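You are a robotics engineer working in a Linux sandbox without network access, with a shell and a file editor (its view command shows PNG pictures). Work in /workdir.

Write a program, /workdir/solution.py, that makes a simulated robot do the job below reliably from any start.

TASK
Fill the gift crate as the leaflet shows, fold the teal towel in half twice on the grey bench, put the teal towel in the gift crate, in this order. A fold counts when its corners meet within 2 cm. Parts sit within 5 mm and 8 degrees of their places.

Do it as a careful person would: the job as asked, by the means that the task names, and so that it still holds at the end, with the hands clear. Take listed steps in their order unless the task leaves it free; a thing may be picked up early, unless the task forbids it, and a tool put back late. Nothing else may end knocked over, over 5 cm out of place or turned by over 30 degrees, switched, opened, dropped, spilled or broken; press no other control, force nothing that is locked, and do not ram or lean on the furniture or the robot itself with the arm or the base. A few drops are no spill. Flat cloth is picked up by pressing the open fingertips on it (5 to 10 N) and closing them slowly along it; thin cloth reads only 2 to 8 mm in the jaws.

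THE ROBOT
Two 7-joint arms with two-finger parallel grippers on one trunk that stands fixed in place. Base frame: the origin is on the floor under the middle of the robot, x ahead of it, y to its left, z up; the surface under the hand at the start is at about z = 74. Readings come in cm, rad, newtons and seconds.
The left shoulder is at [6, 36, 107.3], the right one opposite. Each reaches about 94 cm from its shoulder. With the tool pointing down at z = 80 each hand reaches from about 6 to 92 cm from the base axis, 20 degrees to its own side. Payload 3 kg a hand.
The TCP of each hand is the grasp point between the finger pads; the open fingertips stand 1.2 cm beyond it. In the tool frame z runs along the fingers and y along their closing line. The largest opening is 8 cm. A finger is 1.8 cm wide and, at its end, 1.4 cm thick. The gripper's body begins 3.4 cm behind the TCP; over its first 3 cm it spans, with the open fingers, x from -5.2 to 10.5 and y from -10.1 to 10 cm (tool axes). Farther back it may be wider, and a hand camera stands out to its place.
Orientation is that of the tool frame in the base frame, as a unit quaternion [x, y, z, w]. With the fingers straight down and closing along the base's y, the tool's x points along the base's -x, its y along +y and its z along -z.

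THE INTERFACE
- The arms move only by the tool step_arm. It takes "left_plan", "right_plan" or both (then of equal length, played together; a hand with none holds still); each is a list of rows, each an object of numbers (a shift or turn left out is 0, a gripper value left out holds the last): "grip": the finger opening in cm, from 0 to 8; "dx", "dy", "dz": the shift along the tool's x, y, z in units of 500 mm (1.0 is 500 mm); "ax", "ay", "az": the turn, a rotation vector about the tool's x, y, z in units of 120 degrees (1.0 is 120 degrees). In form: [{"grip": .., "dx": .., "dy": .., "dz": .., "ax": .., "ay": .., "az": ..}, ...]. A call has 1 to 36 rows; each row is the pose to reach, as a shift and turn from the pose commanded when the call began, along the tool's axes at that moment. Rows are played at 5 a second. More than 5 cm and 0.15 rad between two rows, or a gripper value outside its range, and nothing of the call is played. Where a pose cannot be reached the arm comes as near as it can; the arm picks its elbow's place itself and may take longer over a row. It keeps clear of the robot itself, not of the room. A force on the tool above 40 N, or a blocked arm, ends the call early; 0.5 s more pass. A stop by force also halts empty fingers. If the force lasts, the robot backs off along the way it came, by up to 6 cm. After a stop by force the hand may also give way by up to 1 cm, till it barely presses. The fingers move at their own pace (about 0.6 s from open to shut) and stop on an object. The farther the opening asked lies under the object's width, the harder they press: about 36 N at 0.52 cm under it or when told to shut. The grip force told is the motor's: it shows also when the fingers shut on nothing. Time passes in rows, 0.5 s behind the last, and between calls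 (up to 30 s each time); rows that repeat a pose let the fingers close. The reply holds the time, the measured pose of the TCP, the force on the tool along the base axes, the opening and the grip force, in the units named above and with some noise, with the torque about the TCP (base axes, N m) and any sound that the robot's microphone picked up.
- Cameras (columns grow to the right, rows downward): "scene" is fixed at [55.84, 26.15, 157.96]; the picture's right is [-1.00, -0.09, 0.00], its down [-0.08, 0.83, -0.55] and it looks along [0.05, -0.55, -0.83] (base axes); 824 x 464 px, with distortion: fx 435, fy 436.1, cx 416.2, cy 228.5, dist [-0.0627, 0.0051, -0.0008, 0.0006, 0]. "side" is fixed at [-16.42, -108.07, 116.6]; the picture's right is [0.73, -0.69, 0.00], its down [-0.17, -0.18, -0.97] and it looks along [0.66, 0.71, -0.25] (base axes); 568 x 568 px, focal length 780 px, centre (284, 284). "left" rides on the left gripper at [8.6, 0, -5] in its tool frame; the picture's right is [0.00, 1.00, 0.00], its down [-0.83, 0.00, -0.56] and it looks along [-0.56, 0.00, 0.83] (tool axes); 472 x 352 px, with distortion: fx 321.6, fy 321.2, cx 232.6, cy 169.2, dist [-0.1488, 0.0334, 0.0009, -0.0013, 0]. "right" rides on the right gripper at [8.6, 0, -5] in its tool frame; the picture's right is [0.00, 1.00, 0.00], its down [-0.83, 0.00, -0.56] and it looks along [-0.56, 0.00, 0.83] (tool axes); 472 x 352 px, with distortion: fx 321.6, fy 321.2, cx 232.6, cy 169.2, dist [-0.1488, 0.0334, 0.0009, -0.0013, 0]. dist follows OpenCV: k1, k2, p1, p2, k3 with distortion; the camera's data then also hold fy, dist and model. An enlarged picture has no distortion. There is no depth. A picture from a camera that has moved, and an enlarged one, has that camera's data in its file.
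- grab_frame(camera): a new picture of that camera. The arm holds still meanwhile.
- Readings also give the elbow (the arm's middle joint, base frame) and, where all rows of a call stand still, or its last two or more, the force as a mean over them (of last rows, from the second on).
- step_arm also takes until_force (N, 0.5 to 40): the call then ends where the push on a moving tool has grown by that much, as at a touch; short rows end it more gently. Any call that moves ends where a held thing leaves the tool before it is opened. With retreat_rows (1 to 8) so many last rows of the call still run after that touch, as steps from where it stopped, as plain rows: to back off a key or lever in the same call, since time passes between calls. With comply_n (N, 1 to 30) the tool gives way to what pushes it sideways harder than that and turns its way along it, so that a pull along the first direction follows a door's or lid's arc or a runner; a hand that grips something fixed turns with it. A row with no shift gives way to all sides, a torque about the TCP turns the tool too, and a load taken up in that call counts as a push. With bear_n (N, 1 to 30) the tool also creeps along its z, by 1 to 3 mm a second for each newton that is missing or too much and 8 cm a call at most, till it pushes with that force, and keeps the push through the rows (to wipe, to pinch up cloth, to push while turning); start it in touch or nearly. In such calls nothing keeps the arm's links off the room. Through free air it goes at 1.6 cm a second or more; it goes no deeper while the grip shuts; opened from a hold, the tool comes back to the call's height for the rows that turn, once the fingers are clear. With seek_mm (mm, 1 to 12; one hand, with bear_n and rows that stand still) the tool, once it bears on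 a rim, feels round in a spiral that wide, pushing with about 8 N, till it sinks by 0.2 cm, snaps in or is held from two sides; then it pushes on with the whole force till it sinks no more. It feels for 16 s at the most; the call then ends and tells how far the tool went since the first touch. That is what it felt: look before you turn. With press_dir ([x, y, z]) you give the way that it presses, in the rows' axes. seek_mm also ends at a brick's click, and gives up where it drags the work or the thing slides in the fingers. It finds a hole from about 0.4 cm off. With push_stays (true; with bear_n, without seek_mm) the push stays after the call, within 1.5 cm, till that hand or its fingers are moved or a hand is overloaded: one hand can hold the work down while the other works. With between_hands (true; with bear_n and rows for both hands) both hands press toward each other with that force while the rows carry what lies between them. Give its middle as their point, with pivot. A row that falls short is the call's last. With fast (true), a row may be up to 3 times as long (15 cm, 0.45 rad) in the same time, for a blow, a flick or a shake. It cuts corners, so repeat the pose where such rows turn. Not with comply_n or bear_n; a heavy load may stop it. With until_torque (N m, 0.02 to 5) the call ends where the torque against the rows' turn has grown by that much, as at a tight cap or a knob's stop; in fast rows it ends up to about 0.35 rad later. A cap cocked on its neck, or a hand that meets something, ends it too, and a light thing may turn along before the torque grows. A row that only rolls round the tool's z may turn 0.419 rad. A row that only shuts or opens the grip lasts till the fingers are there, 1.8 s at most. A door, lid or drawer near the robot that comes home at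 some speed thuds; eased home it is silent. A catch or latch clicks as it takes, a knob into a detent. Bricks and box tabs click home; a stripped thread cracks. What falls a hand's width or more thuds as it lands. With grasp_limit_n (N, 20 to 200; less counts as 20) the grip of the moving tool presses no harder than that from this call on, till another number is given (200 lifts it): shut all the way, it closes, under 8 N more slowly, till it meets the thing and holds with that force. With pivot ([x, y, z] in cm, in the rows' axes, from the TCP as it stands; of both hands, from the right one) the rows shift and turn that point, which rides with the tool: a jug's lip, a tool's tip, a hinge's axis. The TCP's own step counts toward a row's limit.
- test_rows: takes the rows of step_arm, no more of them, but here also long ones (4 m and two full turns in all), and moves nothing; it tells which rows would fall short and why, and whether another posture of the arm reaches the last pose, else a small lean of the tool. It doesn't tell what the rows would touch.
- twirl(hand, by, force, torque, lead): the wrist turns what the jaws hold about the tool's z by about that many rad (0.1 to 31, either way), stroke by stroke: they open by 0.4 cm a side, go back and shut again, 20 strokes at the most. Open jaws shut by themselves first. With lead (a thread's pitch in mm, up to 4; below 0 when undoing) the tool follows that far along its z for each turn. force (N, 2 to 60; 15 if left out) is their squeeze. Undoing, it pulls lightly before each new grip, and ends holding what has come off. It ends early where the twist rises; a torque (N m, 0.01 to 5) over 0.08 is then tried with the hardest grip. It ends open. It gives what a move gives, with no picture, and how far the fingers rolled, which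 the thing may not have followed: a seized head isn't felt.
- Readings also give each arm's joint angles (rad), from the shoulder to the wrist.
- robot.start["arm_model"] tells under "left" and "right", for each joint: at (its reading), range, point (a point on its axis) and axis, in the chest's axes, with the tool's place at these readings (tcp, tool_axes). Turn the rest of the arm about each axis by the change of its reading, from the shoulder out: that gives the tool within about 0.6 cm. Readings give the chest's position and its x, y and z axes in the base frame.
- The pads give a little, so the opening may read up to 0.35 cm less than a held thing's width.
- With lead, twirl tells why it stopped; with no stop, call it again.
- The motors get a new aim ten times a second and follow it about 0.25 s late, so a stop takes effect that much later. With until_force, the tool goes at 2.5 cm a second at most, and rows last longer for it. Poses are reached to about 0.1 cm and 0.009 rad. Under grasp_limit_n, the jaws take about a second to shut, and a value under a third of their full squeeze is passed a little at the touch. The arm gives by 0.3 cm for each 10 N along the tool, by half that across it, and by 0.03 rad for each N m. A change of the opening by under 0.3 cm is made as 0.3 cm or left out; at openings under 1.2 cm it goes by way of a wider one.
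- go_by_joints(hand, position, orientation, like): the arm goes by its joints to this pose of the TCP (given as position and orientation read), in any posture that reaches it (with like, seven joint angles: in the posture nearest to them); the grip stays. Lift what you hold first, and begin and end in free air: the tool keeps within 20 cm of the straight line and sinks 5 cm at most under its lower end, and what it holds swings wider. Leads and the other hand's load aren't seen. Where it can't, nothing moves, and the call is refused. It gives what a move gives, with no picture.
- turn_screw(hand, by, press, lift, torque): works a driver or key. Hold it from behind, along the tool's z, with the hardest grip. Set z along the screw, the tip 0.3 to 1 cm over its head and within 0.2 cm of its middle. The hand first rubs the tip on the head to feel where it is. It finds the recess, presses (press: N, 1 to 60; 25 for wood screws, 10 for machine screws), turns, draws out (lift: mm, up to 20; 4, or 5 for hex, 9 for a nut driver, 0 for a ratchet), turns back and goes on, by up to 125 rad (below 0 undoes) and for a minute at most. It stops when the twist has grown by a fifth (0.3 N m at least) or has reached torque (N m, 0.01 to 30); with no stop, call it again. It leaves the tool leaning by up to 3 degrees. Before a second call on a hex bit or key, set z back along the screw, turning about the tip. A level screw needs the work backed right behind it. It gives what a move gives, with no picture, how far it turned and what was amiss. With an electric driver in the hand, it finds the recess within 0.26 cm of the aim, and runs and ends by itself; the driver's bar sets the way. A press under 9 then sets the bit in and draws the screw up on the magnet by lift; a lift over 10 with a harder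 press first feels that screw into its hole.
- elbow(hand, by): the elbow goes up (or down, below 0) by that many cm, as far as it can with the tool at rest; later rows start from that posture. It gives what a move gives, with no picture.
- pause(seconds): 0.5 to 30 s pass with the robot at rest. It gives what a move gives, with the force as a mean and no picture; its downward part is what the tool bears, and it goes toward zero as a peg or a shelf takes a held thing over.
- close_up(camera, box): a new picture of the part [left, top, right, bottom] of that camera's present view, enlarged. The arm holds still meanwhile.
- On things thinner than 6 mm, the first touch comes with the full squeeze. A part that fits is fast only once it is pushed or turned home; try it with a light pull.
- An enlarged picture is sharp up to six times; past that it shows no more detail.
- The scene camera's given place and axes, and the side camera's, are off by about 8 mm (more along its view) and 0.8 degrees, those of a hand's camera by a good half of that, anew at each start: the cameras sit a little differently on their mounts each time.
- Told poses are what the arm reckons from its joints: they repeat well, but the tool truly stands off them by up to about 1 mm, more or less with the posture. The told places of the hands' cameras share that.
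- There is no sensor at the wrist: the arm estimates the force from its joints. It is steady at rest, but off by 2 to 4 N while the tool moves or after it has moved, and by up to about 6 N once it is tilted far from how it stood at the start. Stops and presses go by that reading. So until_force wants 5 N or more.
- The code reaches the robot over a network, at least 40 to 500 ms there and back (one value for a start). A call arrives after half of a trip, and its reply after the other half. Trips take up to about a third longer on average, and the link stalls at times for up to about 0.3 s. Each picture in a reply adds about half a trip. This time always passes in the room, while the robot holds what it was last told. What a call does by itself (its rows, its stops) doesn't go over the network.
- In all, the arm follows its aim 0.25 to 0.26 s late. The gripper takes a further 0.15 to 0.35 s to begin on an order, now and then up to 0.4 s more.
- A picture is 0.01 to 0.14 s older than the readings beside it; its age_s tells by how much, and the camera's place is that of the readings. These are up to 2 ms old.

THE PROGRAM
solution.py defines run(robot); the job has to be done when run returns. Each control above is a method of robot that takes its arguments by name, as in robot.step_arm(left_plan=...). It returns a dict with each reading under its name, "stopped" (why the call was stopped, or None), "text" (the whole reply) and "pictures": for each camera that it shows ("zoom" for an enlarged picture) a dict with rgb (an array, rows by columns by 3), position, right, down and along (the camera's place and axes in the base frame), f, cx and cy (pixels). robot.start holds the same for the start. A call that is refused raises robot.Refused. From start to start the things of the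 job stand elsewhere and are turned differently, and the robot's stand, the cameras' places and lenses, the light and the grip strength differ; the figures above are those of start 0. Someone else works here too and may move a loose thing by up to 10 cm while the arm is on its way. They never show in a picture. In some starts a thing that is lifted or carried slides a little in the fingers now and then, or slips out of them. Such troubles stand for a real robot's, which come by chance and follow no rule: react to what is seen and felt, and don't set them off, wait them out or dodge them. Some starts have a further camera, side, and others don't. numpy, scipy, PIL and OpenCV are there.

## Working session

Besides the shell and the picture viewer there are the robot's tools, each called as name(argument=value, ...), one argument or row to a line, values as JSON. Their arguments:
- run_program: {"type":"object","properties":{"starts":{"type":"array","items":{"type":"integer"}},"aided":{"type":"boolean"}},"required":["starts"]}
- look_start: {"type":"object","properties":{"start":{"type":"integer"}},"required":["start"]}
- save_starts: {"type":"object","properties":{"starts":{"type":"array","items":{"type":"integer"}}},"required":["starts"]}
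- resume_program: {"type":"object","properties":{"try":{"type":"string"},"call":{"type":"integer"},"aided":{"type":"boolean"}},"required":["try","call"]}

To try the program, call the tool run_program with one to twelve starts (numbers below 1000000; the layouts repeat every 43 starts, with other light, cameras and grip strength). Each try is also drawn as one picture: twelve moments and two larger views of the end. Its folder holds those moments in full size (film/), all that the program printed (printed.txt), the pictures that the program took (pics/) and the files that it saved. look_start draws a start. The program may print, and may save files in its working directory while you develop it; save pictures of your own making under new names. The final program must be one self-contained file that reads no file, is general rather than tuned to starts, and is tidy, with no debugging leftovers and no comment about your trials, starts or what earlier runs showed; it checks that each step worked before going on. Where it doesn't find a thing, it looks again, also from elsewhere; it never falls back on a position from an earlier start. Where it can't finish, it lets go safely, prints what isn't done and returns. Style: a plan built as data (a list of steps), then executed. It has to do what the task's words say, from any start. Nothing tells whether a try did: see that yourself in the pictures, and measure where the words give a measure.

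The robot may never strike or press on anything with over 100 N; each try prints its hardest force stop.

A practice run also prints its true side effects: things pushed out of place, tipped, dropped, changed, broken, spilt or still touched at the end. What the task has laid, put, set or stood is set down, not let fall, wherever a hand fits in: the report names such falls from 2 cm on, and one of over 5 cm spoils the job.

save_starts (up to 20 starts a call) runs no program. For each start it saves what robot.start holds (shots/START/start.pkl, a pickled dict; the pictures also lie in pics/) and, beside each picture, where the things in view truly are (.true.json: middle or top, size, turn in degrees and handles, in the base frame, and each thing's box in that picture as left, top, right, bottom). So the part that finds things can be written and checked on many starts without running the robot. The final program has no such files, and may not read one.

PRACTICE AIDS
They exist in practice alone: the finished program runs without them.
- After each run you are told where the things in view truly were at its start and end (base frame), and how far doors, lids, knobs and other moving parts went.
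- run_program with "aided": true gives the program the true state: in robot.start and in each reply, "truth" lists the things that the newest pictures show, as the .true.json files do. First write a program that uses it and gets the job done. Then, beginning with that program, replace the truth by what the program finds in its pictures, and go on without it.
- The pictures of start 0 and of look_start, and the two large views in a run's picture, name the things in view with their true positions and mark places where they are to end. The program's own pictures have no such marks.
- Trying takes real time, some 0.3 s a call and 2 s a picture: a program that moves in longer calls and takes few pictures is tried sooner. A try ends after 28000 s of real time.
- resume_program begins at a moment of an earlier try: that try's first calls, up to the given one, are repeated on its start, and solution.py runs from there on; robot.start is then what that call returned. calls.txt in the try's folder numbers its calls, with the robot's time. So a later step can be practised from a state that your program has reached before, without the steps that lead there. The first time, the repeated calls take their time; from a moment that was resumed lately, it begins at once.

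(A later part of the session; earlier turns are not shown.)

View /workdir/v/a.png

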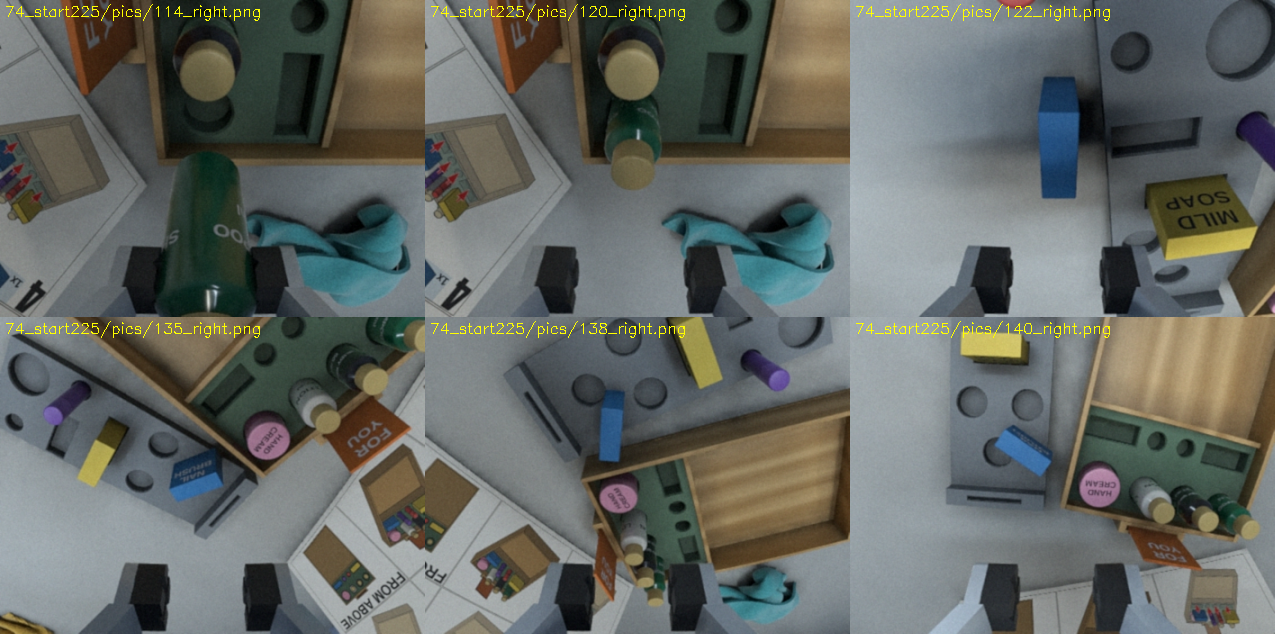

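```bash
cd /workdir && cat src/e_pack.py
```

```text
# ---------------------------------------------------------------- planning grasps

Grip = namedtuple("Grip", "width holds costs")                  # holds: tool poses in the part's frame
Station = namedtuple("Station", "frames costs extra_opening")   # poses that the part may have
Move = namedtuple("Move", "cost width hold start goal direct", defaults=[None] * 5)
PICK_PLAY, RELEASE_PLAY = 1.2, 0.7          # how much wider than the part the fingers open
DROPS = (0.0, 0.4, 0.8, 1.15)               # where the fingers do not fit, the pocket guides the last bit
MOST_LEAN = 62.0


class Relief:
    """The heights of the things on the bench, widened by several margins."""

    CELL, SPAN, MARGINS = 0.15, 51.0, (1, 3, 6, 40)

    def __init__(self, world, but, aside=-12):
        bodies, centre = [*world.bodies(but), world.leaflet()], apply(world.bench(), (0, aside, 0))
        self.corner = centre[:2] - self.SPAN
        steps = np.arange(0, 2 * self.SPAN, self.CELL)
        grid = np.stack(np.meshgrid(steps, steps, [BENCH_Z], indexing="ij"), -1).reshape(-1, 3) + (*self.corner, 0)
        eye = np.append(centre[:2], 1e5)
        rays = unit(grid - eye)
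        heights = (eye[2] + cast(bodies, eye, rays)[0] * rays[:, 2]).reshape(len(steps), -1).astype(np.float32)
        kernels = [cv2.getStructuringElement(cv2.MORPH_ELLIPSE, (2 * m + 1, 2 * m + 1)) for m in self.MARGINS]
        self.maps = np.array([cv2.dilate(heights, kernel) for kernel in kernels])

    def gaps(self, points, margin):
        """How high the points are above the map with this number."""
        cells = np.clip((points[..., :2] - self.corner) / self.CELL + 0.5, 0, self.maps.shape[1] - 1).astype(np.int32)
        return points[..., 2] - self.maps[margin][cells[..., 0], cells[..., 1]]

    def crowding(self, tools, opening):
        """The cost of how near the hand comes to things at the tool poses."""
        skin = hand_skin(opening)
        points, finger = apply_each(tools, skin), skin[:, 2] > -3.39
        near = self.gaps(points, 1)
        blocked = np.minimum(self.gaps(points[:, finger], 0).min(1), near[:, ~finger].min(1)) < -0.02
        return np.where(blocked, np.inf, 1.0 * (near.min(1) < 0.25) + 0.4 * (self.gaps(points, 2).min(1) < 0.55))


def faces_of(part):
    """The pairs of faces that the pads can press: frame (closing along y), width, half sizes, cost."""
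    (thick, wide, _), tall = part.half, part.height / 2
    if len(part.solids) > 1:
        return [(pose(UP * 3.3), 3.2, 0.25, 3.1, 0.0), (pose(UP * 8.0), 2.2, 0.25, 0.8, 0.3)]
    middle = pose(UP * tall)
    if part.round:
        faces, end = [(middle, 2 * wide, 0.25, tall, 0.0)], (0.8 * wide, 0.8 * wide)
    else:
        faces, end = [(middle, 2 * wide, thick, tall, 0.25 * (thick > 0.5)),
                      (middle @ pose(axes=about("z", 90)), 2 * thick, wide, tall, 1.0 * (thick < 0.5))], (thick, wide)
    if part.height < 7:
        faces += [(middle @ pose(axes=about("x", way)), part.height, *end, 0.0) for way in (-90, 90)]
    return faces


@lru_cache(None)
def grips_of(name):
    """All ways to have the part between the pads; deep holds with much contact are cheap."""
    pad = np.array(list(product(np.linspace(-0.9, 0.9, 13), [0], np.linspace(-0.8, TIP, 14))))
    grips = []
    for frame, width, across, along, cost in faces_of(Body(name, PARTS[name].solids)):
        sideways = [u * side for u in (0.35, 0.7, 1.05, 1.35, 2.0) for side in (-1, 1) if u < across + 1.25]
        holds, costs = [], []
        for pitch, u in product(range(-180, 180, 9), [0.0, *sideways]):
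            ring = np.array([pose((u, 0, v), tool_axes(0, pitch)) for v in np.arange(along + 0.3, -along - 0.4, -0.3)])
            x, _, z = np.moveaxis(apply_each(ring, pad), -1, 0)
            touch = (np.abs(x) <= across) & (np.abs(z) <= along)
            depth = np.minimum(along - np.where(touch, z, 9).min(1), along + np.where(touch, z, -9).max(1))
            contact = touch.mean(1) / min(1, across / 0.9)
            firm = (contact > 0.08) & (depth > min(0.9, along))
            if PARTS[name].solids[0].round:
                beside = np.abs(z) <= along
                firm &= (np.where(beside, x, 9).min(1) < -0.5) & (np.where(beside, x, -9).max(1) > 0.5)
            total = cost + 0.5 * np.maximum(3 - depth, 0) ** 2 + 0.15 * np.maximum(4.3 - depth, 0) + 0.4 * abs(u)
            holds.append(frame @ ring[firm])
            costs.append((total + 3 * np.maximum(0.6 - contact, 0))[firm])
        grips.append(Grip(width, np.vstack(holds), np.concatenate(costs)))
    return grips


def posture_costs(world, relief, tools):
    """The cost of leaning, twisting and stretching the arm for the tool poses."""
    hand, costs = world.packer, np.full(tools.shape[:-2], np.inf)
    usable = (-tools[..., 2, 2] > np.cos(np.radians(MOST_LEAN))) & (np.abs(tools[..., 2, 1]) < 0.4)
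    tools = tools[usable]
    lean = np.degrees(np.arccos(np.clip(-tools[:, 2, 2], -1, 1)))
    spare = np.minimum(spare_reach(hand, tools), spare_reach(hand, pose(UP * 9) @ tools))
    cost = (lean / 55) ** 2 + lean / 120 + (twist(hand, tools) / 150) ** 2 + np.maximum(2 - spare, 0) / 3
    cost += 5 * np.abs(tools[:, 2, 1])
    for miss in world.misses:
        off = np.abs(tools - miss)
        cost += 2.0 * (off[:, :3, :3].max((1, 2)) < 0.25) * (off[:, :3, 3].max(1) < 2.5)
    costs[usable] = np.where((spare > 0.6) & (relief.gaps(wrist(hand, tools), 3) > 7.5), cost, np.inf)
    return costs


def cheapest_move(world, relief, part, grips, stations):
    """The hold that serves all the stations best, with the part's pose at the first and the last."""
    best, shape = Move(np.inf), part.at(np.eye(4))
    sway = max(length(station.frames[0, :2, 2]) for station in stations)
    for grip in grips:
        level = np.all([np.abs(grip.holds[:, :3, 1] @ s.frames[:, 2, :3].T).min(1) < 0.4 for s in stations], axis=0)
        holds = grip.holds[level]
        prices = grip.costs[level] + 0.4 * sway * np.abs(holds[:, 2, 3] - part.height / 2)
        tables = [posture_costs(world, relief, s.frames @ holds[:, None]) + s.costs for s in stations]
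        bounds = prices + sum(table.min(1) for table in tables)
        skin = hand_skin(grip.width + 0.55)
        skin = skin[(np.abs(skin[:, 1]) < 5) & (skin[:, 2] > -11)]
        order = np.argsort(bounds)
        for batch in np.array_split(order, len(order) // 16 + 1):
            batch = batch[bounds[batch] < best.cost - 0.02]
            if not len(batch):
                break
            fits = shape.distance(apply_each(holds[batch], skin)).min(1) > 0.25
            totals, choices = np.where(fits | (len(stations) == 1 == len(holds)), prices[batch], np.inf), []
            for station, table in zip(stations, tables):
                costs = table[batch]
                row, column = np.nonzero(costs + totals[:, None] < best.cost)
                opening = min(8.0, grip.width + station.extra_opening)
                costs[row, column] += relief.crowding(station.frames[column] @ holds[batch][row], opening)
                totals = totals + costs.min(1)
                choices.append(station.frames[costs.argmin(1)])
            k = totals.argmin()
            if totals[k] < best.cost:
                best = Move(totals[k], grip.width, holds[batch][k], choices[0][k], choices[-1][k])
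    return best


def like_poses(part, frame):
    """The poses in which the part looks the same."""
    if part.round and 1 < tilt_of(frame) < 179:
        level = unit(np.cross(UP, frame[:3, 2]))
        frame = pose(frame[:3, 3], np.column_stack([np.cross(level, frame[:3, 2]), level, frame[:3, 2]]))
    return [frame @ pose(axes=about("z", turn)) for turn in range(0, 360, 15 if part.round else 180)]


def resting_places(world, relief, part):
    """Free spots where the part can be set down and taken anew: standing, and lying with room to lean over it."""
    bench = world.bench()
    spots = [apply(bench, (x, y, 0)) for x, y in product((-12, -7, -2, 3), (-48, -42, -36, -30, -24, -18, 18))]
    spots = [spot for spot in spots if relief.gaps(spot, 3) > -0.1]
    spots.sort(key=lambda spot: length(spot - part.middle) + 30 * (apply(invert(bench), spot)[1] > 0))
    bay = apply(world.crate.pose, (*BAY.mean(0), CRATE_FLOOR))
    upright = [(standing(spot, spot[2], yaw_of(world.crate.pose) + turn), 1.5)
               for spot, turn in product([*spots[:2], bay], range(0, 360, 30)) if relief.gaps(spot, 3) > -0.1]
    ways = [(spot, azimuth(world.packer, spot) + turn) for spot, turn in product(spots, (-40, 40, -20, 20, -60, 60))]
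    retakes = np.array([pose(spot + (*2 * heading(way), 2.3), tool_axes(way, -48)) for spot, way in ways])
    room = posture_costs(world, relief, retakes) + relief.crowding(retakes, 7.0) if ways else []
    lying = []
    for (spot, way), side in product([way for way, cost in zip(ways, room) if cost < 2.5][:12], range(4)):
        axes = about("z", way) @ about("y", 90) @ about("z", 90 * side)
        if part.half[0] > 0.5 or side % 2 == 0:
            lying.append((pose(spot + UP * part.half[side % 2], axes) @ pose(-UP * part.height / 2),
                          9 + abs(abs(way - azimuth(world.packer, spot)) - 40) / 20))
    return [Station(np.array([frame for frame, _ in places]),
                    np.array([cost + length(frame[:3, 3] - part.middle) / 40 for frame, cost in places]), PICK_PLAY)
            for places in (upright, lying) if places]


def plan_move(world, relief, part, held=None, may_seat=True):
    """The part's next move: straight into its place, or to a spot where it can be taken better.

    If it is held already, held is its grip.
    """
    grips = [held] if held else grips_of(part.name)
    here = [] if held else [Station(np.array(like_poses(part, part.pose)), 0.0, PICK_PLAY)]
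    seats = like_poses(part, world.seat(part))
    there = Station(np.array([shifted(seat, UP * drop) for drop in DROPS for seat in seats]),
                    1.5 * np.repeat(DROPS, len(seats)), RELEASE_PLAY)
    move = cheapest_move(world, relief, part, grips * may_seat, [*here, there])._replace(direct=True)
    if move.cost > 3:
        last_move = min(cheapest_move(world, relief, part, grips_of(part.name), [there]).cost, 20)
        for spots in resting_places(world, relief, part):
            spots = spots._replace(costs=spots.costs + last_move)
            if move.cost > spots.costs.min() + 0.3:
                detour = cheapest_move(world, relief, part, grips, [*here, spots])._replace(direct=False)
                move = min(move, detour, key=lambda option: option.cost)
    return move


def low_route(world, relief, part, hold, goal):
    """Tool poses that take the held part to above the goal, as low as the things on the way allow."""
    hand, start = world.packer, world.arms.pose(world.packer)
    load = apply(invert(hold), skin_of(part.name)[0])
    count = max(2, row_count(hand, start, goal, 1.5, ROW_TURN))
    straight = np.array([start, *between(hand, start, goal, count)])
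    way = np.append((goal - start)[:2, 3], 0)
    routes = []
    for bulge in (0, -0.2, 0.2, -0.4, 0.4):
        tools = straight.copy()
        tools[:, :3, 3] += np.outer(np.sin(np.linspace(0, np.pi, count + 1)), np.cross(UP, way)) * bulge
        tools[:, 2, 3] += np.maximum(1.8 - relief.gaps(apply_each(tools, load), 2).min(1),
                                     1.0 - relief.gaps(apply_each(tools, hand_skin(8.0)), 2).min(1))
        z = np.maximum.reduce([np.pad(tools[:, 2, 3], 1, "edge")[k:k + count + 1] for k in range(3)])
        tools[:, 2, 3] = np.minimum(np.maximum.accumulate(z), np.maximum.accumulate(z[::-1])[::-1])
        short = np.maximum(0.5 - spare_reach(hand, tools).min(), 0)
        routes.append((tools[:, 2, 3].mean() + 4 * abs(bulge) + 50 * short, tools))
    tools = min(routes, key=lambda route: route[0])[1]
    return [*tools[:-1:2], tools[-1]]


# ---------------------------------------------------------------- filling the crate

LOOK_HEIGHT = 8.0                           # above the grasp, where the part is in mid picture
POCKET_DEPTH = 2.2


def likeliest(world, part, view, frames):
    """The pose, among many, whose colours the picture bears out best."""
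    frames = np.array(frames)
    return frames[Evidence(view, part, world.bodies(part)).score(frames[:, :3, :3], frames[:, :3, 3])[0].argmax()]


def best_fit(world, part, view, starts, weights, pivot=None):
    """Aligns the part from several poses, of which the first is favoured; returns the share and the pose."""
    fits = []
    for start in starts:
        fitted = part.at(start)
        share = align(fitted, [view], world.bodies(part), weights, (1.0, 0.5, 0.3, 0.2), pivot=pivot)
        fits.append((share - 0.06 * bool(fits), fitted.pose))
    return max(fits, key=lambda fit: fit[0])


def pick_up(world, part, move):
    """Takes the part; returns its hold, or None."""
    arms, hand = world.arms, world.packer
    opening, part.pose = min(8.0, move.width + PICK_PLAY), move.start
    tools = [part.pose @ move.hold, move.goal @ move.hold]
    if not arms.travel(hand, shifted(tools[0], UP * LOOK_HEIGHT), opening):
        world.misses.append(tools[0])
        return None
    just_found, world.just_found = world.just_found is part, None
    if not world.confirm(part, [world.look(hand)]) and not just_found:
        world.locate(part)
        return None
    tools[0] = part.pose @ move.hold
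    way = [tools[0], shifted(tools[0], UP * 6), shifted(tools[1], UP * 6), tools[1]]
    for tool, frames in zip(tools, (way[:1], way)):
        if not arms.can_reach({hand: frames}):
            world.misses.append(tool)
            return None
    back = unit(UP - tools[0][2, 1] * tools[0][:3, 1])
    if not arms.move(hand, shifted(tools[0], back * 5)):
        arms.move(hand, tools[0], shift=1.0, until_force=10)
    if length((arms.pose(hand) - tools[0])[:3, 3]) < 0.5:
        arms.grip(hand, 0)
        if abs(arms.width(hand) - move.width) < 0.5:
            return invert(part.pose) @ pose(arms.pose(hand)[:3, 3], tools[0][:3, :3])
    world.misses.append(tools[0])
    let_go(world, opening)
    world.locate(part)
    return None


def let_go(world, opening):
    arms, hand = world.arms, world.packer
    tool = arms.pose(hand)
    back = unit(UP - tool[2, 1] * tool[:3, 1])
    arms.grip(hand, min(8.0, opening))
    arms.move(hand, shifted(tool, back * 3), shifted(tool, back * 3 + UP * 6), shift=2.0)


def measure_hold(world, part, hold, view):
    """The hold after the part may have slid or tipped in the fingers."""
    tool = world.arms.pose(world.packer)
    expected, axes = tool @ invert(hold), np.kron(np.eye(2), tool[:3, :3])

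    def tipped(pitch, roll, slide):
        return tool @ pose(axes=about("y", pitch) @ about("x", roll)) @ invert(tool) @ shifted(expected, -UP * slide)

    def weights(*spread):
        return axes @ np.diag(np.array(spread) ** -2.0) @ axes.T

    share, frame = best_fit(world, part, view, [expected], weights(0.2, 0.05, 0.4, 0.01, 0.02, 0.005), tool[:3, 3])
    guess = likeliest(world, part, view, [tipped(*change) for change in product(
        range(-24, 25, 6), range(-15, 16, 5), np.arange(0, 3.3, 0.4))])
    starts = [guess] + [tipped(pitch, roll, 0.6) for pitch, roll in ((0, 0), (-12, 0), (12, 0), (0, -9), (0, 9))]
    loose = best_fit(world, part, view, starts, weights(0.3, 0.15, 0.6, 0.08, 0.08, 0.01), tool[:3, 3])
    if loose[0] > max(share + 0.04, 0.5):
        share, frame = loose
    part.pose = frame if share > 0.4 else expected
    return invert(part.pose) @ tool


def bring(world, relief, part, move, hold):
    """Carries the part to its goal and lowers it there. Returns the move as made, or None if the part is lost."""
    arms, hand, tries = world.arms, world.packer, 0

    def landing():
        goal = move.goal
        if move.direct:
            goal = min(like_poses(part, world.seat(part)), key=lambda seat: length((seat - move.goal)[:3, 0]))
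        return goal @ hold

    def held():
        part.pose = arms.pose(hand) @ invert(hold)
        return arms.width(hand) > min(move.width - 1.3, 1.5)

    for _ in range(6):
        route = low_route(world, relief, part, hold, landing())
        route.append(at_height(landing(), max(route[-1][2, 3], landing()[2, 3] + 2.3 + POCKET_DEPTH * move.direct)))
        rise = min(route[0][2, 3], arms.pose(hand)[2, 3] + 4)
        stopped = arms.move(hand, at_height(arms.pose(hand), rise), shift=1.5) or arms.move(hand, *route, shift=3.2)
        if not held():
            return None
        view, planned = world.look(hand), move.hold
        hold = measure_hold(world, part, hold, view)
        replan = np.abs(hold - planned)[:3, :3].max() > 0.1 or length((hold - planned)[:3, 3]) > 1.0 or tries == 2
        if move.direct and not stopped and not world.follow_crate([view]) and not tries:
            world.relocate_crate(hand)
            relief, replan, tries = Relief(world, part), True, 1
        if replan:
            grip = Grip(round(arms.width(hand) + 0.1, 1), hold[None], np.zeros(1))
            change = plan_move(world, relief, part, grip, tries < 2)
            move, tries = (move._replace(hold=hold) if change.hold is None else change), tries + (tries == 2)
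        if replan or stopped:
            continue
        drop = (move.goal[2, 3] - world.seat(part)[2, 3]) * move.direct
        arms.move(hand, at_height(landing(), arms.pose(hand)[2, 3]))
        arms.move(hand, shifted(landing(), UP * (drop if drop > 0.1 else -1.0)), shift=0.5, until_force=8)
        if held() and move.direct and 1.45 < arms.pose(hand)[2, 3] - landing()[2, 3] < 2.6:
            arms.call("step_arm", **{hand + "_plan": [{}] * 3}, bear_n=10, seek_mm=4,
                      press_dir=(-arms.pose(hand)[2, :3]).tolist())
        if not held():
            return None
        if not move.direct or arms.pose(hand)[2, 3] - landing()[2, 3] < 1.45:
            return move
        tries += 1
    arms.move(hand, shifted(arms.pose(hand), -UP * 8), shift=0.5, until_force=8)
    return None


def came_to_rest(world, part, move):
    """Looks whether the part that was just let go stays where it was put."""
    view = world.look(world.packer)
    part.pose = world.seat(part) if move.direct else move.goal
    if move.direct:
        higher = likeliest(world, part, view, [shifted(part.pose, UP * z) for z in np.arange(0, 3, 0.2)])
        _, frame = best_fit(world, part, view, [part.pose, higher], freedom(part.pose, 0.1, 0.4, turn=0.05))
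        if frame[2, 3] > part.pose[2, 3] + 0.6:
            return False
    if not world.confirm(part, [view]):
        return False
    world.note(part)
    return move.direct == (part.name in world.packed)


def pack(world, name):
    """Moves the part until it is seen in its place."""
    part, world.misses = world.parts[name], []
    for _ in range(12):
        if name in world.packed:
            return
        relief = Relief(world, part)
        move = plan_move(world, relief, part)
        if move.hold is None:
            raise Failed(f"the {name} cannot be taken where it lies")
        hold = pick_up(world, part, move)
        if hold is not None:
            made = bring(world, relief, part, move, hold)
            let_go(world, move.width + (PICK_PLAY if made and not made.direct else RELEASE_PLAY))
            if not made or not came_to_rest(world, part, made):
                world.locate(part)
    raise Failed(f"the {name} does not go into its place")


def check_packing(world):
    """Looks at the filled crate from three sides and puts right what does not sit in its place."""
    for _ in range(3):
        views = world.look_around(world.packer, apply(world.crate.pose, (10, 0, 4)), 30, (-65, 0, 65), -10)
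        if not world.follow_crate(views):
            world.relocate_crate(world.packer)
            continue
        for part in world.parts.values():
            seen = part.at(part.pose)
            if world.settle(seen, views) < 0.35 or not world.is_seated(seen):
                world.locate(part)
        if len(world.packed) == len(PARTS):
            return
        for name in PARTS:
            pack(world, name)
    raise Failed("the parts do not all sit in their places")
```

```bash
cd /workdir && cat src/d_world.py && cat runs/074_start225/printed.txt | tail -20 && tail -22 runs/074_start225/calls.txt | cut -c1-220
```

```text
# ---------------------------------------------------------------- what stands where

SEARCH_LEVELS = (0.0, HOLDER_FLOOR, 1.0, HOLDER_TOP, INSERT_TOP)


class World:
    """The things on the bench as they were last seen, and the ways of looking for them."""

    def __init__(self, arms):
        self.arms, self.cameras = arms, {hand: Camera() for hand in HANDS}
        self.crate, self.holder = make_crate(), make_holder()
        self.parts = {name: Body(name, part.solids) for name, part in PARTS.items()}
        self.packed, self.misses, self.packer, self.just_found = set(), [], None, None
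        self.front = self.site = self.towel_spot = self.skew = None
        self.open_sides = {}                # for each fold, the way from its crease to the edges that meet

    def bodies(self, but=None):
        things = (self.crate, self.holder, *self.parts.values())
        return [body for body in things if body.pose is not None and not (but and body.name == but.name)]

    def bench(self):
        """A frame under the crate's middle whose x points to the back of the bench."""
        yaw, place = yaw_of(self.crate.pose), self.crate.pose[:3, 3]
        yaw += 180 * (abs(wrap(yaw - bearing(place))) > 90)
        if self.holder.pose is not None:
            yaw += wrap(yaw_of(self.holder.pose) - yaw, 180) / 2
        return standing(place, BENCH_Z, yaw)

    def leaflet(self):
        """A leaning board in front of where the leaflet stands, behind the crate and the holder."""
        bench = self.bench()
        back = max(apply(invert(bench) @ body.pose, [(-end, 0, 0), (end, 0, 0)])[:, 0].max()
                   for body, end in ((self.crate, 17.3), (self.holder, 16.0)) if body.pose is not None)
        board = box((0, 20), (-62, 28), (0, 33), "bench")
        return Body("leaflet", [board], bench @ pose((back + 3.0, 0, 0), about("y", 36)))

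    def on_bench(self, origin, rays):
        """Which rays meet the part of the bench where the job's things can be."""
        hits = origin + rays * (BENCH_Z - origin[2]) / np.minimum(rays[:, 2:], -1e-3)
        x, y, _ = apply(invert(self.bench()), hits).T
        return (np.abs(x) < 34) & (np.abs(y) < 65)

    def seat(self, part):
        return self.crate.pose @ pose(PARTS[part.name].seat)

    def is_seated(self, part):
        off = invert(self.seat(part)) @ part.pose
        turned = 0 if part.round else abs(wrap(yaw_of(off), 180))
        return length(off[:2, 3]) < 0.6 and abs(off[2, 3]) < 0.45 and max(tilt_of(off), turned) < 7

    def note(self, part):
        """Parts in their places ride with the crate from now on."""
        self.packed.discard(part.name)
        if self.is_seated(part):
            self.packed.add(part.name)
            part.pose = self.seat(part)

    def put_crate(self, frame):
        self.crate.pose = frame
        for name in self.packed:
            self.parts[name].pose = self.seat(self.parts[name])

    def parking(self, hand):
        left = 46 if self.crate.pose is None else min(self.crate.pose[1, 3] + 52, 46)
        return pose((46, left, 111) if hand == "left" else (42, -56, 111), tool_axes(0))

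    def park(self, hand):
        """Takes the open hand up and out of the other's way."""
        if length((self.arms.pose(hand) - self.parking(hand))[:3, 3]) > 3:
            self.arms.travel(hand, self.parking(hand), 8)
            if self.arms.is_wound(hand):
                self.arms.unwind(hand)

    # ------------------------------------------------------------ looking

    def look(self, hand):
        picture = self.arms.call("grab_frame", camera=hand)["pictures"][hand]
        return View(picture, self.cameras[hand], self.arms.pose(hand), self.arms.width(hand))

    def look_closely(self, hand, target, radius):
        view = self.look(hand)
        middle, half = view.project(target[None])[0], radius / length(target - view.position) * view.focal * (1, 0.75)
        corners = np.clip([middle - half, middle + half], 0, view.size)
        picture = self.arms.call("close_up", camera=hand, box=corners.ravel().tolist())["pictures"]["zoom"]
        return View(picture, view.camera, view.tool, self.arms.width(hand))

    def look_around(self, hand, target, distance, turns, steepest=-20):
        views = []
        for turn in turns:
            self.arms.travel(hand, viewpoint(hand, target, distance, turn, steepest))
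            views.append(self.look(hand))
        return views

    def survey(self):
        """Finds the crate, the holder and the parts."""
        for reach, side, pitch in ((44, 22, -8), (46, 16, 15), (34, 30, -20)):
            views = []
            for hand, y in zip(HANDS, (side, -side)):
                self.arms.travel(hand, pose((reach, y, 114), tool_axes(0, pitch)), 8)
                views.append(self.look(hand))
            if self.find_crate(views):
                middle = apply(self.bench(), (0, -11, 0))
                self.packer = min(HANDS, key=lambda hand: length(middle - SHOULDER[hand]))
                self.park(other(self.packer))
                if self.calibrate(self.packer, views):
                    break
        else:
            raise Failed("the crate was not found")
        self.take_stock()

    def find_crate(self, views):
        found = search(self.crate, views, [], lambda origin, rays: 1, [0.0], False)
        if found and found[0][1] > 50 * len(views):
            self.put_crate(found[0][0])
            return True
        return False

    def calibrate(self, hand, earlier=()):
        """Learns how the hand's camera sits on its mount from views of the crate."""
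        camera, middle = self.cameras[hand], self.crate.pose[:3, 3] + UP * 3
        turns = (-65, 0, 65) if hand == self.packer else SIGN[hand] * np.array((-70, -25, 20))
        views = self.look_around(hand, middle, 38, turns)
        views += self.look_around(hand, apply(self.bench(), (0, -16, 4)), 42, (35, -35)) * (hand == self.packer)
        earlier = [view for view in earlier if view.camera is camera]
        for chosen in (views + earlier, views):
            camera.mount = np.zeros(6)
            share = align(self.crate, chosen, self.bodies(self.crate), freedom(self.crate.pose),
                          (2, 1, 0.5, 0.25, 0.25), camera)
            self.put_crate(self.crate.pose)
            camera.calibrated = share > 0.65
            if camera.calibrated or not self.find_crate(views):
                break
        return camera.calibrated

    def follow_crate(self, views):
        """Brings the crate's pose up to date if it is near where it was."""
        crate = self.crate.at(self.crate.pose)
        share = align(crate, views, self.bodies(crate), freedom(crate.pose, slide=0.5, turn=0.03))
        if share > 0.4:
            self.put_crate(crate.pose)
        return share > 0.4

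    def relocate_crate(self, hand):
        for distance, turns in ((40, (-30, 30)), (52, (-50, 0, 50))):
            views = self.look_around(hand, self.crate.pose[:3, 3], distance, turns)
            if self.follow_crate(views) or (self.find_crate(views) and self.follow_crate(views)):
                return views
        raise Failed("the crate was not found again")

    def find_holder(self, views):
        """Tries the poses that pairs of parts in their pockets would give the holder."""
        loose = [part for part in self.parts.values() if part.pose is not None and part.name not in self.packed]
        stock = np.array([(*PARTS[part.name].stock, 0) for part in loose])
        seen = np.array([(*part.pose[:2, 3], BENCH_Z) for part in loose])
        guesses = []
        for a, b in combinations(range(len(loose)), 2):
            axes = about("z", bearing(seen[b] - seen[a]) - bearing(stock[b] - stock[a]))
            frame = pose((seen[a] + seen[b] - axes @ (stock[a] + stock[b])) / 2, axes)
            guesses.append((np.minimum(np.linalg.norm(apply(frame, stock) - seen, axis=1), 1.5).sum(), frame))
        frames = [frame for _, frame in sorted(guesses, key=lambda guess: guess[0])[:2]]
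        best = 0.3
        for frame in frames + [self.holder.pose] * (self.holder.pose is not None):
            holder = self.holder.at(frame)
            share = align(holder, views, self.bodies(holder), freedom(frame, slide=0.7, turn=0.05))
            if share > best:
                best, self.holder.pose = share, holder.pose

    def take_stock(self):
        """Finds the parts that stand to the right of the crate; the least colourful ones come last."""
        views = self.look_around(self.packer, apply(self.bench(), (0, -22, 4)), 42, (-35, 35))
        order = sorted(self.parts.values(), key=lambda part: {"black": 1, "white": 2}.get(part.solids[0].colour, 0))
        for part in order:
            self.find(part, views, False)
        self.find_holder(views)
        for part in order:
            if part.pose is None or self.stand(part, views) < 0.35:
                self.locate(part)

    def levels(self, part):
        """The heights on which the part can rest where it is, the likeliest first."""
        foot = np.append(part.middle[:2], BENCH_Z + 0.3)
        if self.crate.distance(foot) < 0 or length((self.seat(part) - part.pose)[:2, 3]) < 1:
            return PARTS[part.name].seat[2], CRATE_FLOOR, INSERT_TOP
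        if self.holder.pose is None or self.holder.distance(foot) < 0:
            return HOLDER_FLOOR, HOLDER_TOP
        return 0.0,

    def stand(self, part, views):
        """Aligns a part that is known to stand upright."""
        part.pose = standing(part.middle, BENCH_Z + self.levels(part)[0], yaw_of(part.pose))
        return align(part, views, self.bodies(part), freedom(part.pose))

    def settle(self, part, views):
        """Aligns the part freely, and rests it on a level if it all but stands or lies there."""
        others = self.bodies(part)
        share = align(part, views, others, freedom(part.pose, 1.0, 1.0, 0.2, 0.2), (0.8, 0.4, 0.2, 0.2))
        up, middle, best = part.pose[2, :3], part.middle, share - 0.1
        sides = [UP, -UP, unit(up * (1, 1, 0))] if part.round else [*np.eye(3), *-np.eye(3)]
        side = max(sides, key=lambda side: side @ up)
        axes = Rotation.align_vectors([UP], [part.pose[:3, :3] @ side])[0].as_matrix() @ part.pose[:3, :3]
        rise = length(side * (*part.half[:2], part.height / 2))
        for level in self.levels(part) if side @ up > 0.985 else ():
            lift = BENCH_Z + level + rise - middle[2]
            resting = part.at(pose(middle + UP * lift, axes) @ pose(-UP * part.height / 2))
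            fit = align(resting, views, others, freedom(resting.pose), (0.4, 0.2)) if abs(lift) < 1.1 else 0.0
            if fit - 0.05 * abs(lift) > best:
                best, share, part.pose = fit - 0.05 * abs(lift), fit, resting.pose
        return share

    def find(self, part, views, tumbled):
        """Searches the views for the part; a tumbled one may lie in any way."""
        others, best, tried = self.bodies(part), 0.0, []
        found = search(part, views, others, self.on_bench, SEARCH_LEVELS[:5 if tumbled else 2], tumbled)
        for frame, score in found:
            if score < 0.4 * found[0][1] or any(np.abs(frame - old)[:3, 2:].max() < 0.25 for old in tried):
                continue
            tried.append(frame)
            fitted = part.at(frame)
            share = self.settle(fitted, views) if tumbled else self.stand(fitted, views)
            turn = upturn(fitted, views, others) if tumbled and len(part.solids) == 1 else 0
            if turn:
                fitted.pose = fitted.turned(about("x", turn))
                share = self.settle(fitted, views)
            colours, cover = agreement(fitted, views, others)
            quality = share ** 2 * (colours + 0.4) * cover ** 0.5
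            if share > 0.35 and quality > best:
                best, part.pose = quality, fitted.pose
        if best:
            self.note(part)
        return best > 0

    def confirm(self, part, views):
        """Refines the part's pose and says whether it still is where it was."""
        fitted = part.at(part.pose)
        share = align(fitted, views, self.bodies(part), freedom(part.pose, slide=0.3, turn=0.06))
        if share < 0.5 or length(fitted.middle - part.middle) > 0.8:
            return False
        part.pose = fitted.pose
        return True

    def locate(self, part):
        """Looks for the part round its last place, then farther off, and checks its neighbours too."""
        bench = self.bench()
        near = apply(bench, (0, -22, 3)) if part.pose is None else np.append(part.middle[:2], BENCH_Z + 3)
        elsewhere = [apply(bench, (x, y, 2)) for x, y in ((0, -26), (-4, 0), (0, 24), (0, -46), (16, -12))]
        self.packed.discard(part.name)
        for spot, distance in [(near, 32)] + [(spot, 46) for spot in elsewhere]:
            for _ in range(2):
                views = self.look_around(self.packer, spot, distance, (-60, 60), 0)
                views += self.look_around(self.packer, spot, distance, (0,))
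                self.review(views, part)
                if not self.find(part, views, True):
                    break
                if distance < 40 and length(part.middle - spot) < 9:
                    self.just_found = part
                    return
                spot, distance = part.middle, 32
        raise Failed(f"the {part.name} was not found")

    def review(self, views, sought):
        """Checks the other things that the views show."""
        def shown(body):
            return sum(len(visible_edges(view, body, self.bodies(body))[0]) for view in views)

        if shown(self.crate) > 300 and not self.follow_crate(views):
            self.relocate_crate(self.packer)
        for part in self.parts.values():
            if part is not sought and part.pose is not None and part.name not in self.packed:
                if shown(part) > 30 and not self.confirm(part, views):
                    self.find(part, views, True)
        self.find_holder(views)


Trouble: the nail brush carton cannot be taken where it lies.
Not done: put the nail brush carton in its place; put the lip balm in its place; put the scent roller in its place; put the soap carton in its place; check the filled crate; choose a place for folding; spread the towel; fold the towel in half; fold it in half again; push the towel to the crate's side; check that its corners meet; put the towel in the crate; check that it lies inside; check that its corners still meet
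95 168.7 s step_arm
96 170.4 s step_arm
97 170.6 s grab_frame
98 178.2 s step_arm
99 178.4 s grab_frame
100 178.8 s test_rows
101 179.0 s test_rows
102 179.9 s step_arm
103 182.7 s step_arm
104 184.0 s step_arm
105 185.1 s step_arm
106 189.2 s step_arm
107 190.5 s step_arm
108 192.3 s step_arm
109 196.4 s step_arm
110 196.6 s grab_frame
111 200.8 s step_arm
112 201.1 s grab_frame
113 203.8 s step_arm
114 204.0 s grab_frame
115 211.3 s step_arm
116 213.0 s go_by_joints
```

```bash
cd /workdir && cat src/a_core.py
```

```text
"""Fills the gift crate, folds the teal towel twice and lays it in the crate.

Lengths are in cm, angles in degrees, and poses are 4 x 4 matrices in the base frame.
"""
from collections import namedtuple
from contextlib import suppress
from functools import lru_cache
from itertools import combinations, permutations, product

import cv2
import numpy as np
from scipy.spatial.transform import Rotation

BENCH_Z = 74.0
HANDS = ("left", "right")
SIGN = {"left": 1, "right": -1}
SHOULDER = {"left": np.array([6.0, 36.0, 107.3]), "right": np.array([6.0, -36.0, 107.3])}
UP = np.array([0.0, 0.0, 1.0])
FINGERS_DOWN = np.diag([-1.0, 1.0, -1.0])
TIP = 1.2                                   # fingertips beyond the TCP
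LENS = np.array([8.6, 0.0, -5.0])           # hand camera, tool frame
SIGHT = np.array([-0.48, 0.0, 0.877])       # where it sees best


class Failed(Exception):
    """A step cannot be finished."""


# ---------------------------------------------------------------- geometry

def unit(v):
    v = np.asarray(v, float)
    return v / np.maximum(np.linalg.norm(v, axis=-1, keepdims=True), 1e-9)


def length(v):
    return float(np.linalg.norm(v))


def wrap(angle, period=360.0):
    return (angle + period / 2) % period - period / 2


def bearing(v):
    return float(np.degrees(np.arctan2(v[1], v[0])))


def heading(angle):
    return np.array([np.cos(np.radians(angle)), np.sin(np.radians(angle))])


def spin(vector):
    """Rotation matrix of a rotation vector in rad."""
    return cv2.Rodrigues(np.asarray(vector, float))[0]


def spin_vector(matrix):
    return Rotation.from_matrix(matrix).as_rotvec()


def about(axis, angle):
    return spin(np.eye(3)["xyz".index(axis)] * np.radians(angle))


def pose(position=(0, 0, 0), axes=np.eye(3)):
    out = np.eye(4)
    out[:3, :3], out[:3, 3] = axes, position
    return out


def standing(xy, z, yaw):
    return pose([xy[0], xy[1], z], about("z", yaw))


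def tool_axes(yaw, pitch=0.0, roll=0.0):
    """Fingers down with the camera looking toward yaw; pitch leans the fingers that way."""
    return about("z", yaw) @ about("x", roll) @ about("y", -pitch) @ FINGERS_DOWN


def shifted(frame, shift):
    return pose(frame[:3, 3] + shift, frame[:3, :3])


def at_height(frame, z):
    return shifted(frame, UP * (z - frame[2, 3]))


def apply(frame, points):
    return np.asarray(points, float) @ frame[:3, :3].T + frame[:3, 3]


def apply_each(frames, points):
    return points @ frames[:, :3, :3].transpose(0, 2, 1) + frames[:, None, :3, 3]


def invert(frame):
    return pose(-frame[:3, :3].T @ frame[:3, 3], frame[:3, :3].T)


def yaw_of(frame):
    return bearing(frame[:3, 0])


def tilt_of(frame):
    return float(np.degrees(np.arccos(np.clip(frame[2, 2], -1, 1))))


# ---------------------------------------------------------------- shapes of the things

Solid = namedtuple("Solid", "round centre half colour bevel")


def box(x, y, z, colour):
    span = np.sort(np.array([x, y, z], float), axis=1)
    return Solid(False, span.mean(1), (span[:, 1] - span[:, 0]) / 2, colour, 0.0)


def cylinder(radius, z, colour, bevel=0.0, at=(0.0, 0.0)):
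    return Solid(True, np.array([*at, (z[0] + z[1]) / 2]),
                 np.array([radius, radius, (z[1] - z[0]) / 2]), colour, bevel)


def carton(thick, wide, tall, colour):
    return [box((-thick / 2, thick / 2), (-wide / 2, wide / 2), (0, tall), colour)]


def bottle(colour):
    return [cylinder(1.6, (0, 5.5), colour, 0.25), cylinder(1.6, (5.5, 7.15), colour, 0.9),
            cylinder(1.1, (7.15, 8.8), "cap", 0.15)]


class Body:
    """A rigid thing made of boxes and cylinders; its origin is the middle of its underside."""

    def __init__(self, name, solids, frame=None, rims=()):
        self.name, self.solids, self.pose, self.rims = name, solids, frame, list(rims)
        self.round = solids[0].round
        self.half = solids[0].half
        self.height = max(s.centre[2] + s.half[2] for s in solids)

    def at(self, frame):
        return Body(self.name, self.solids, frame, self.rims)

    @property
    def middle(self):
        return apply(self.pose, UP * self.height / 2)

    def turned(self, axes):
        """The pose after a turn about the middle, given in the body's own axes."""
        return self.pose @ pose(UP * self.height / 2, axes) @ pose(-UP * self.height / 2)

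    def distance(self, points):
        """Signed distance of the points from the surface."""
        local = apply(invert(self.pose), points)
        nearest = np.inf
        for solid in self.solids:
            p = np.abs(local - solid.centre)
            if solid.round:
                q = np.stack([np.hypot(p[..., 0], p[..., 1]), p[..., 2]], -1) - solid.half[1:]
            else:
                q = p - solid.half
            outside = np.linalg.norm(np.maximum(q, 0), axis=-1)
            nearest = np.minimum(nearest, outside + np.minimum(q.max(-1), 0))
        return nearest


# name: solids, place in the crate (x toward the card slot, y to the left), place in the holder
Part = namedtuple("Part", "solids seat stock")
PARTS = {
    "gift card": Part(carton(0.3, 6.0, 9.0, "orange"), (16.6, 0.0, 2.8), (14.8, 0.0)),
    "hand cream jar": Part([cylinder(2.2, (0, 4.4), "pink", 0.25)], (12.48, -7.4, 1.0), (-12.9, 2.7)),
    "lotion bottle": Part(bottle("white"), (12.48, -1.7, 1.0), (3.8, 3.2)),
    "body wash bottle": Part(bottle("black"), (12.48, 3.2, 1.0), (9.5, 0.0)),
    "shampoo bottle": Part(bottle("green"), (12.48, 8.1, 1.0), (3.8, -3.2)),
    "nail brush carton": Part(carton(2.0, 5.6, 5.2, "blue"), (6.47, -7.1, 1.0), (-7.1, -2.5)),
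    "lip balm": Part([cylinder(0.95, (0, 6.6), "red", 0.15)], (6.47, 1.7, 1.0), (-12.9, -4.0)),
    "scent roller": Part([cylinder(0.95, (0, 8.0), "purple", 0.15)], (6.47, -1.9, 1.0), (-7.1, 4.2)),
    "soap carton": Part(carton(2.2, 5.8, 6.2, "yellow"), (6.47, 7.0, 1.0), (-1.9, 0.0)),
}
CARD = "gift card"
SEAM = {"hand cream jar": 1.1, "lip balm": 2.05, "scent roller": 2.0}       # below the top
CRATE_FLOOR, INSERT_TOP, CRATE_TOP = 0.6, 3.0, 5.0
BAY = np.array([[-16.7, -10.5], [3.7, 10.5]])       # the towel's compartment
HOLDER_FLOOR, HOLDER_TOP = 0.4, 1.6


def pocket(part, xy, z, play, colour):
    """The rim of the pocket that takes the part."""
    foot = part.solids[0]
    return Solid(foot.round, np.array([*xy, z]), (foot.half + play) * (1, 1, 0), colour, 0.0)


def make_crate():
    walls = (0, CRATE_TOP)
    solids = [box((-17.3, 15.9), (-11.1, 11.1), (0, CRATE_FLOOR), "wood"),
              box((-17.3, 15.9), (-11.1, -10.5), walls, "wood"),
              box((-17.3, 15.9), (10.5, 11.1), walls, "wood"),
              box((-17.3, -16.7), (-11.1, 11.1), walls, "wood"),
              box((15.3, 15.9), (-11.1, 11.1), walls, "wood"),
              box((15.9, 17.3), (-4.0, 4.0), walls, "wood"),
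              box((3.7, 4.27), (-10.5, 10.5), (0, 3.6), "wood"),
              box((4.27, 15.3), (-10.5, 10.5), (0, INSERT_TOP), "insert")]
    rims = [pocket(part, part.seat[:2], 2.76, 0.08, "insert") for name, part in PARTS.items() if name != CARD]
    return Body("gift crate", solids, rims=rims)


def make_holder():
    solids = [box((-15.85, 15.85), (-5.8, 5.8), (0, HOLDER_TOP), "holder"),
              box((13.85, 15.85), (-5.8, 5.8), (0, 3.4), "holder")]
    rims = [pocket(part, part.stock, HOLDER_TOP, 0.2, "holder") for name, part in PARTS.items() if name != CARD]
    return Body("holder", solids, rims=rims)


def make_hand(opening, frame=np.eye(4), slack=0.0):
    solids = [box((-2.2, 2.2), (-10.1, 10.1), (-5.0, -3.4), "hand"),
              box((-3.2, 3.2), (-10.1, 10.1), (-11.0, -5.0), "hand"),
              box((-5.7, -3.2), (-2.0, 2.0), (-9.2, -4.6), "hand"),
              box((7.2, 11.8), (-1.8, 1.8), (-10.0, -5.2), "hand"),
              box((-4.5, 4.5), (-4.5, 4.5), (-20.0, -11.0), "hand")]
    for side, (z, thick) in product((-1, 1), (((-0.2, TIP), 1.45), ((-1.5, -0.2), 2.0), ((-3.4, -1.5), 2.8))):
        solids.append(box((-0.9, 0.9), (side * opening / 2, side * (opening / 2 + thick)), z, "hand"))
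    if slack:
        solids = [s._replace(half=s.half + slack) for s in solids[5:]]
    return Body("hand", solids, frame)


@lru_cache(None)
def hand_skin(opening):
    """Points on the faces of the hand that can lead a move, in the tool frame."""
    points = []
    for solid in make_hand(opening).solids:
        step = 0.45 if solid.half[0] < 1 else 1.0 if solid.centre[2] > -11 else 1.8
        axes = [np.linspace(-h, h, int(np.ceil(2 * h / step)) + 1) for h in solid.half]
        grid = np.stack(np.meshgrid(*axes), -1).reshape(-1, 3)
        leading = np.isclose(np.abs(grid[:, 0]), solid.half[0]) | np.isclose(grid[:, 2], solid.half[2])
        points.append(grid[leading] + solid.centre)
    return np.vstack(points)


@lru_cache(None)
def skin_of(name):
    """Evenly spread points on a thing's surface with their normals, areas and colours."""
    body = make_crate() if name == "gift crate" else Body(name, PARTS[name].solids)
    step = 2.2 if name == "gift crate" else 0.33 * (body.half[1] * body.height) ** 0.4
    patches = []

    def spread(half):
        count = max(1, round(2 * half / step))
        return (np.arange(count) * 2 + 1 - count) * half / count, 2 * half / count

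    for solid in body.solids:
        (xs, dx), (ys, dy), (zs, dz) = (spread(half) for half in solid.half)
        if solid.round:
            arcs, arc = spread(np.pi * solid.half[0])
            ring = [np.append(heading(np.degrees(a / solid.half[0])), 0) for a in arcs]
            found = [(out * solid.half[0] + UP * z, out, arc * dz) for out, z in product(ring, zs)]
            found += [(np.array([x, y, end * solid.half[2]]), UP * end, dx * dy)
                      for x, y, end in product(xs, ys, (-1, 1)) if np.hypot(x, y) < solid.half[0]]
        else:
            found = []
            for axis, end in product(range(3), (-1, 1)):
                spans = [[end * solid.half[k]] if k == axis else span for k, span in enumerate((xs, ys, zs))]
                area = dx * dy * dz / (dx, dy, dz)[axis]
                found += [(np.array(point), np.eye(3)[axis] * end, area) for point in product(*spans)]
        patches += [(point + solid.centre, normal, area, solid.colour) for point, normal, area in found]
    points, normals, areas, colours = (np.array(column) for column in zip(*patches))
    bare = body.at(np.eye(4)).distance(points + 0.05 * normals) > 0.02
    if name == "gift crate":
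        bare &= normals[:, 2] > 0.5
    return points[bare], normals[bare], areas[bare], colours[bare]


def hit_depth(solid, origin, rays):
    """How far each ray goes until it meets the solid (body frame)."""
    origin = origin - solid.centre
    with np.errstate(all="ignore"):
        a, b = (-solid.half - origin) / rays, (solid.half - origin) / rays
        near, far = np.minimum(a, b), np.maximum(a, b)
        if solid.round:
            square, along = (rays[:, :2] ** 2).sum(1), rays[:, :2] @ origin[:2]
            root = np.sqrt(along ** 2 - square * (origin[:2] @ origin[:2] - solid.half[0] ** 2))
            near[:, :2], far[:, :2] = ((-along - root) / square)[:, None], ((root - along) / square)[:, None]
        enter, leave = near.max(1), far.min(1)
        return np.where((enter < leave) & (enter > 0), enter, np.inf)


def cast(bodies, origin, rays):
    """Depth, colour name and body number (-1: the bench) of what each ray meets first."""
    depth = np.where(rays[:, 2] < -1e-6, (BENCH_Z - origin[2]) / np.minimum(rays[:, 2], -1e-6), 1e3)
    colour, owner = np.full(len(rays), "bench", "U8"), np.full(len(rays), -1)
    for number, body in enumerate(bodies):
        start, local = apply(invert(body.pose), origin), rays @ body.pose[:3, :3]
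        for solid in body.solids:
            way = solid.centre - start
            near = np.flatnonzero((local @ way) ** 2 > way @ way - solid.half @ solid.half)
            if len(near):
                hit = hit_depth(solid, start, local[near])
                first = hit < depth[near]
                near = near[first]
                depth[near], colour[near], owner[near] = hit[first], solid.colour, number
    return depth, colour, owner
```

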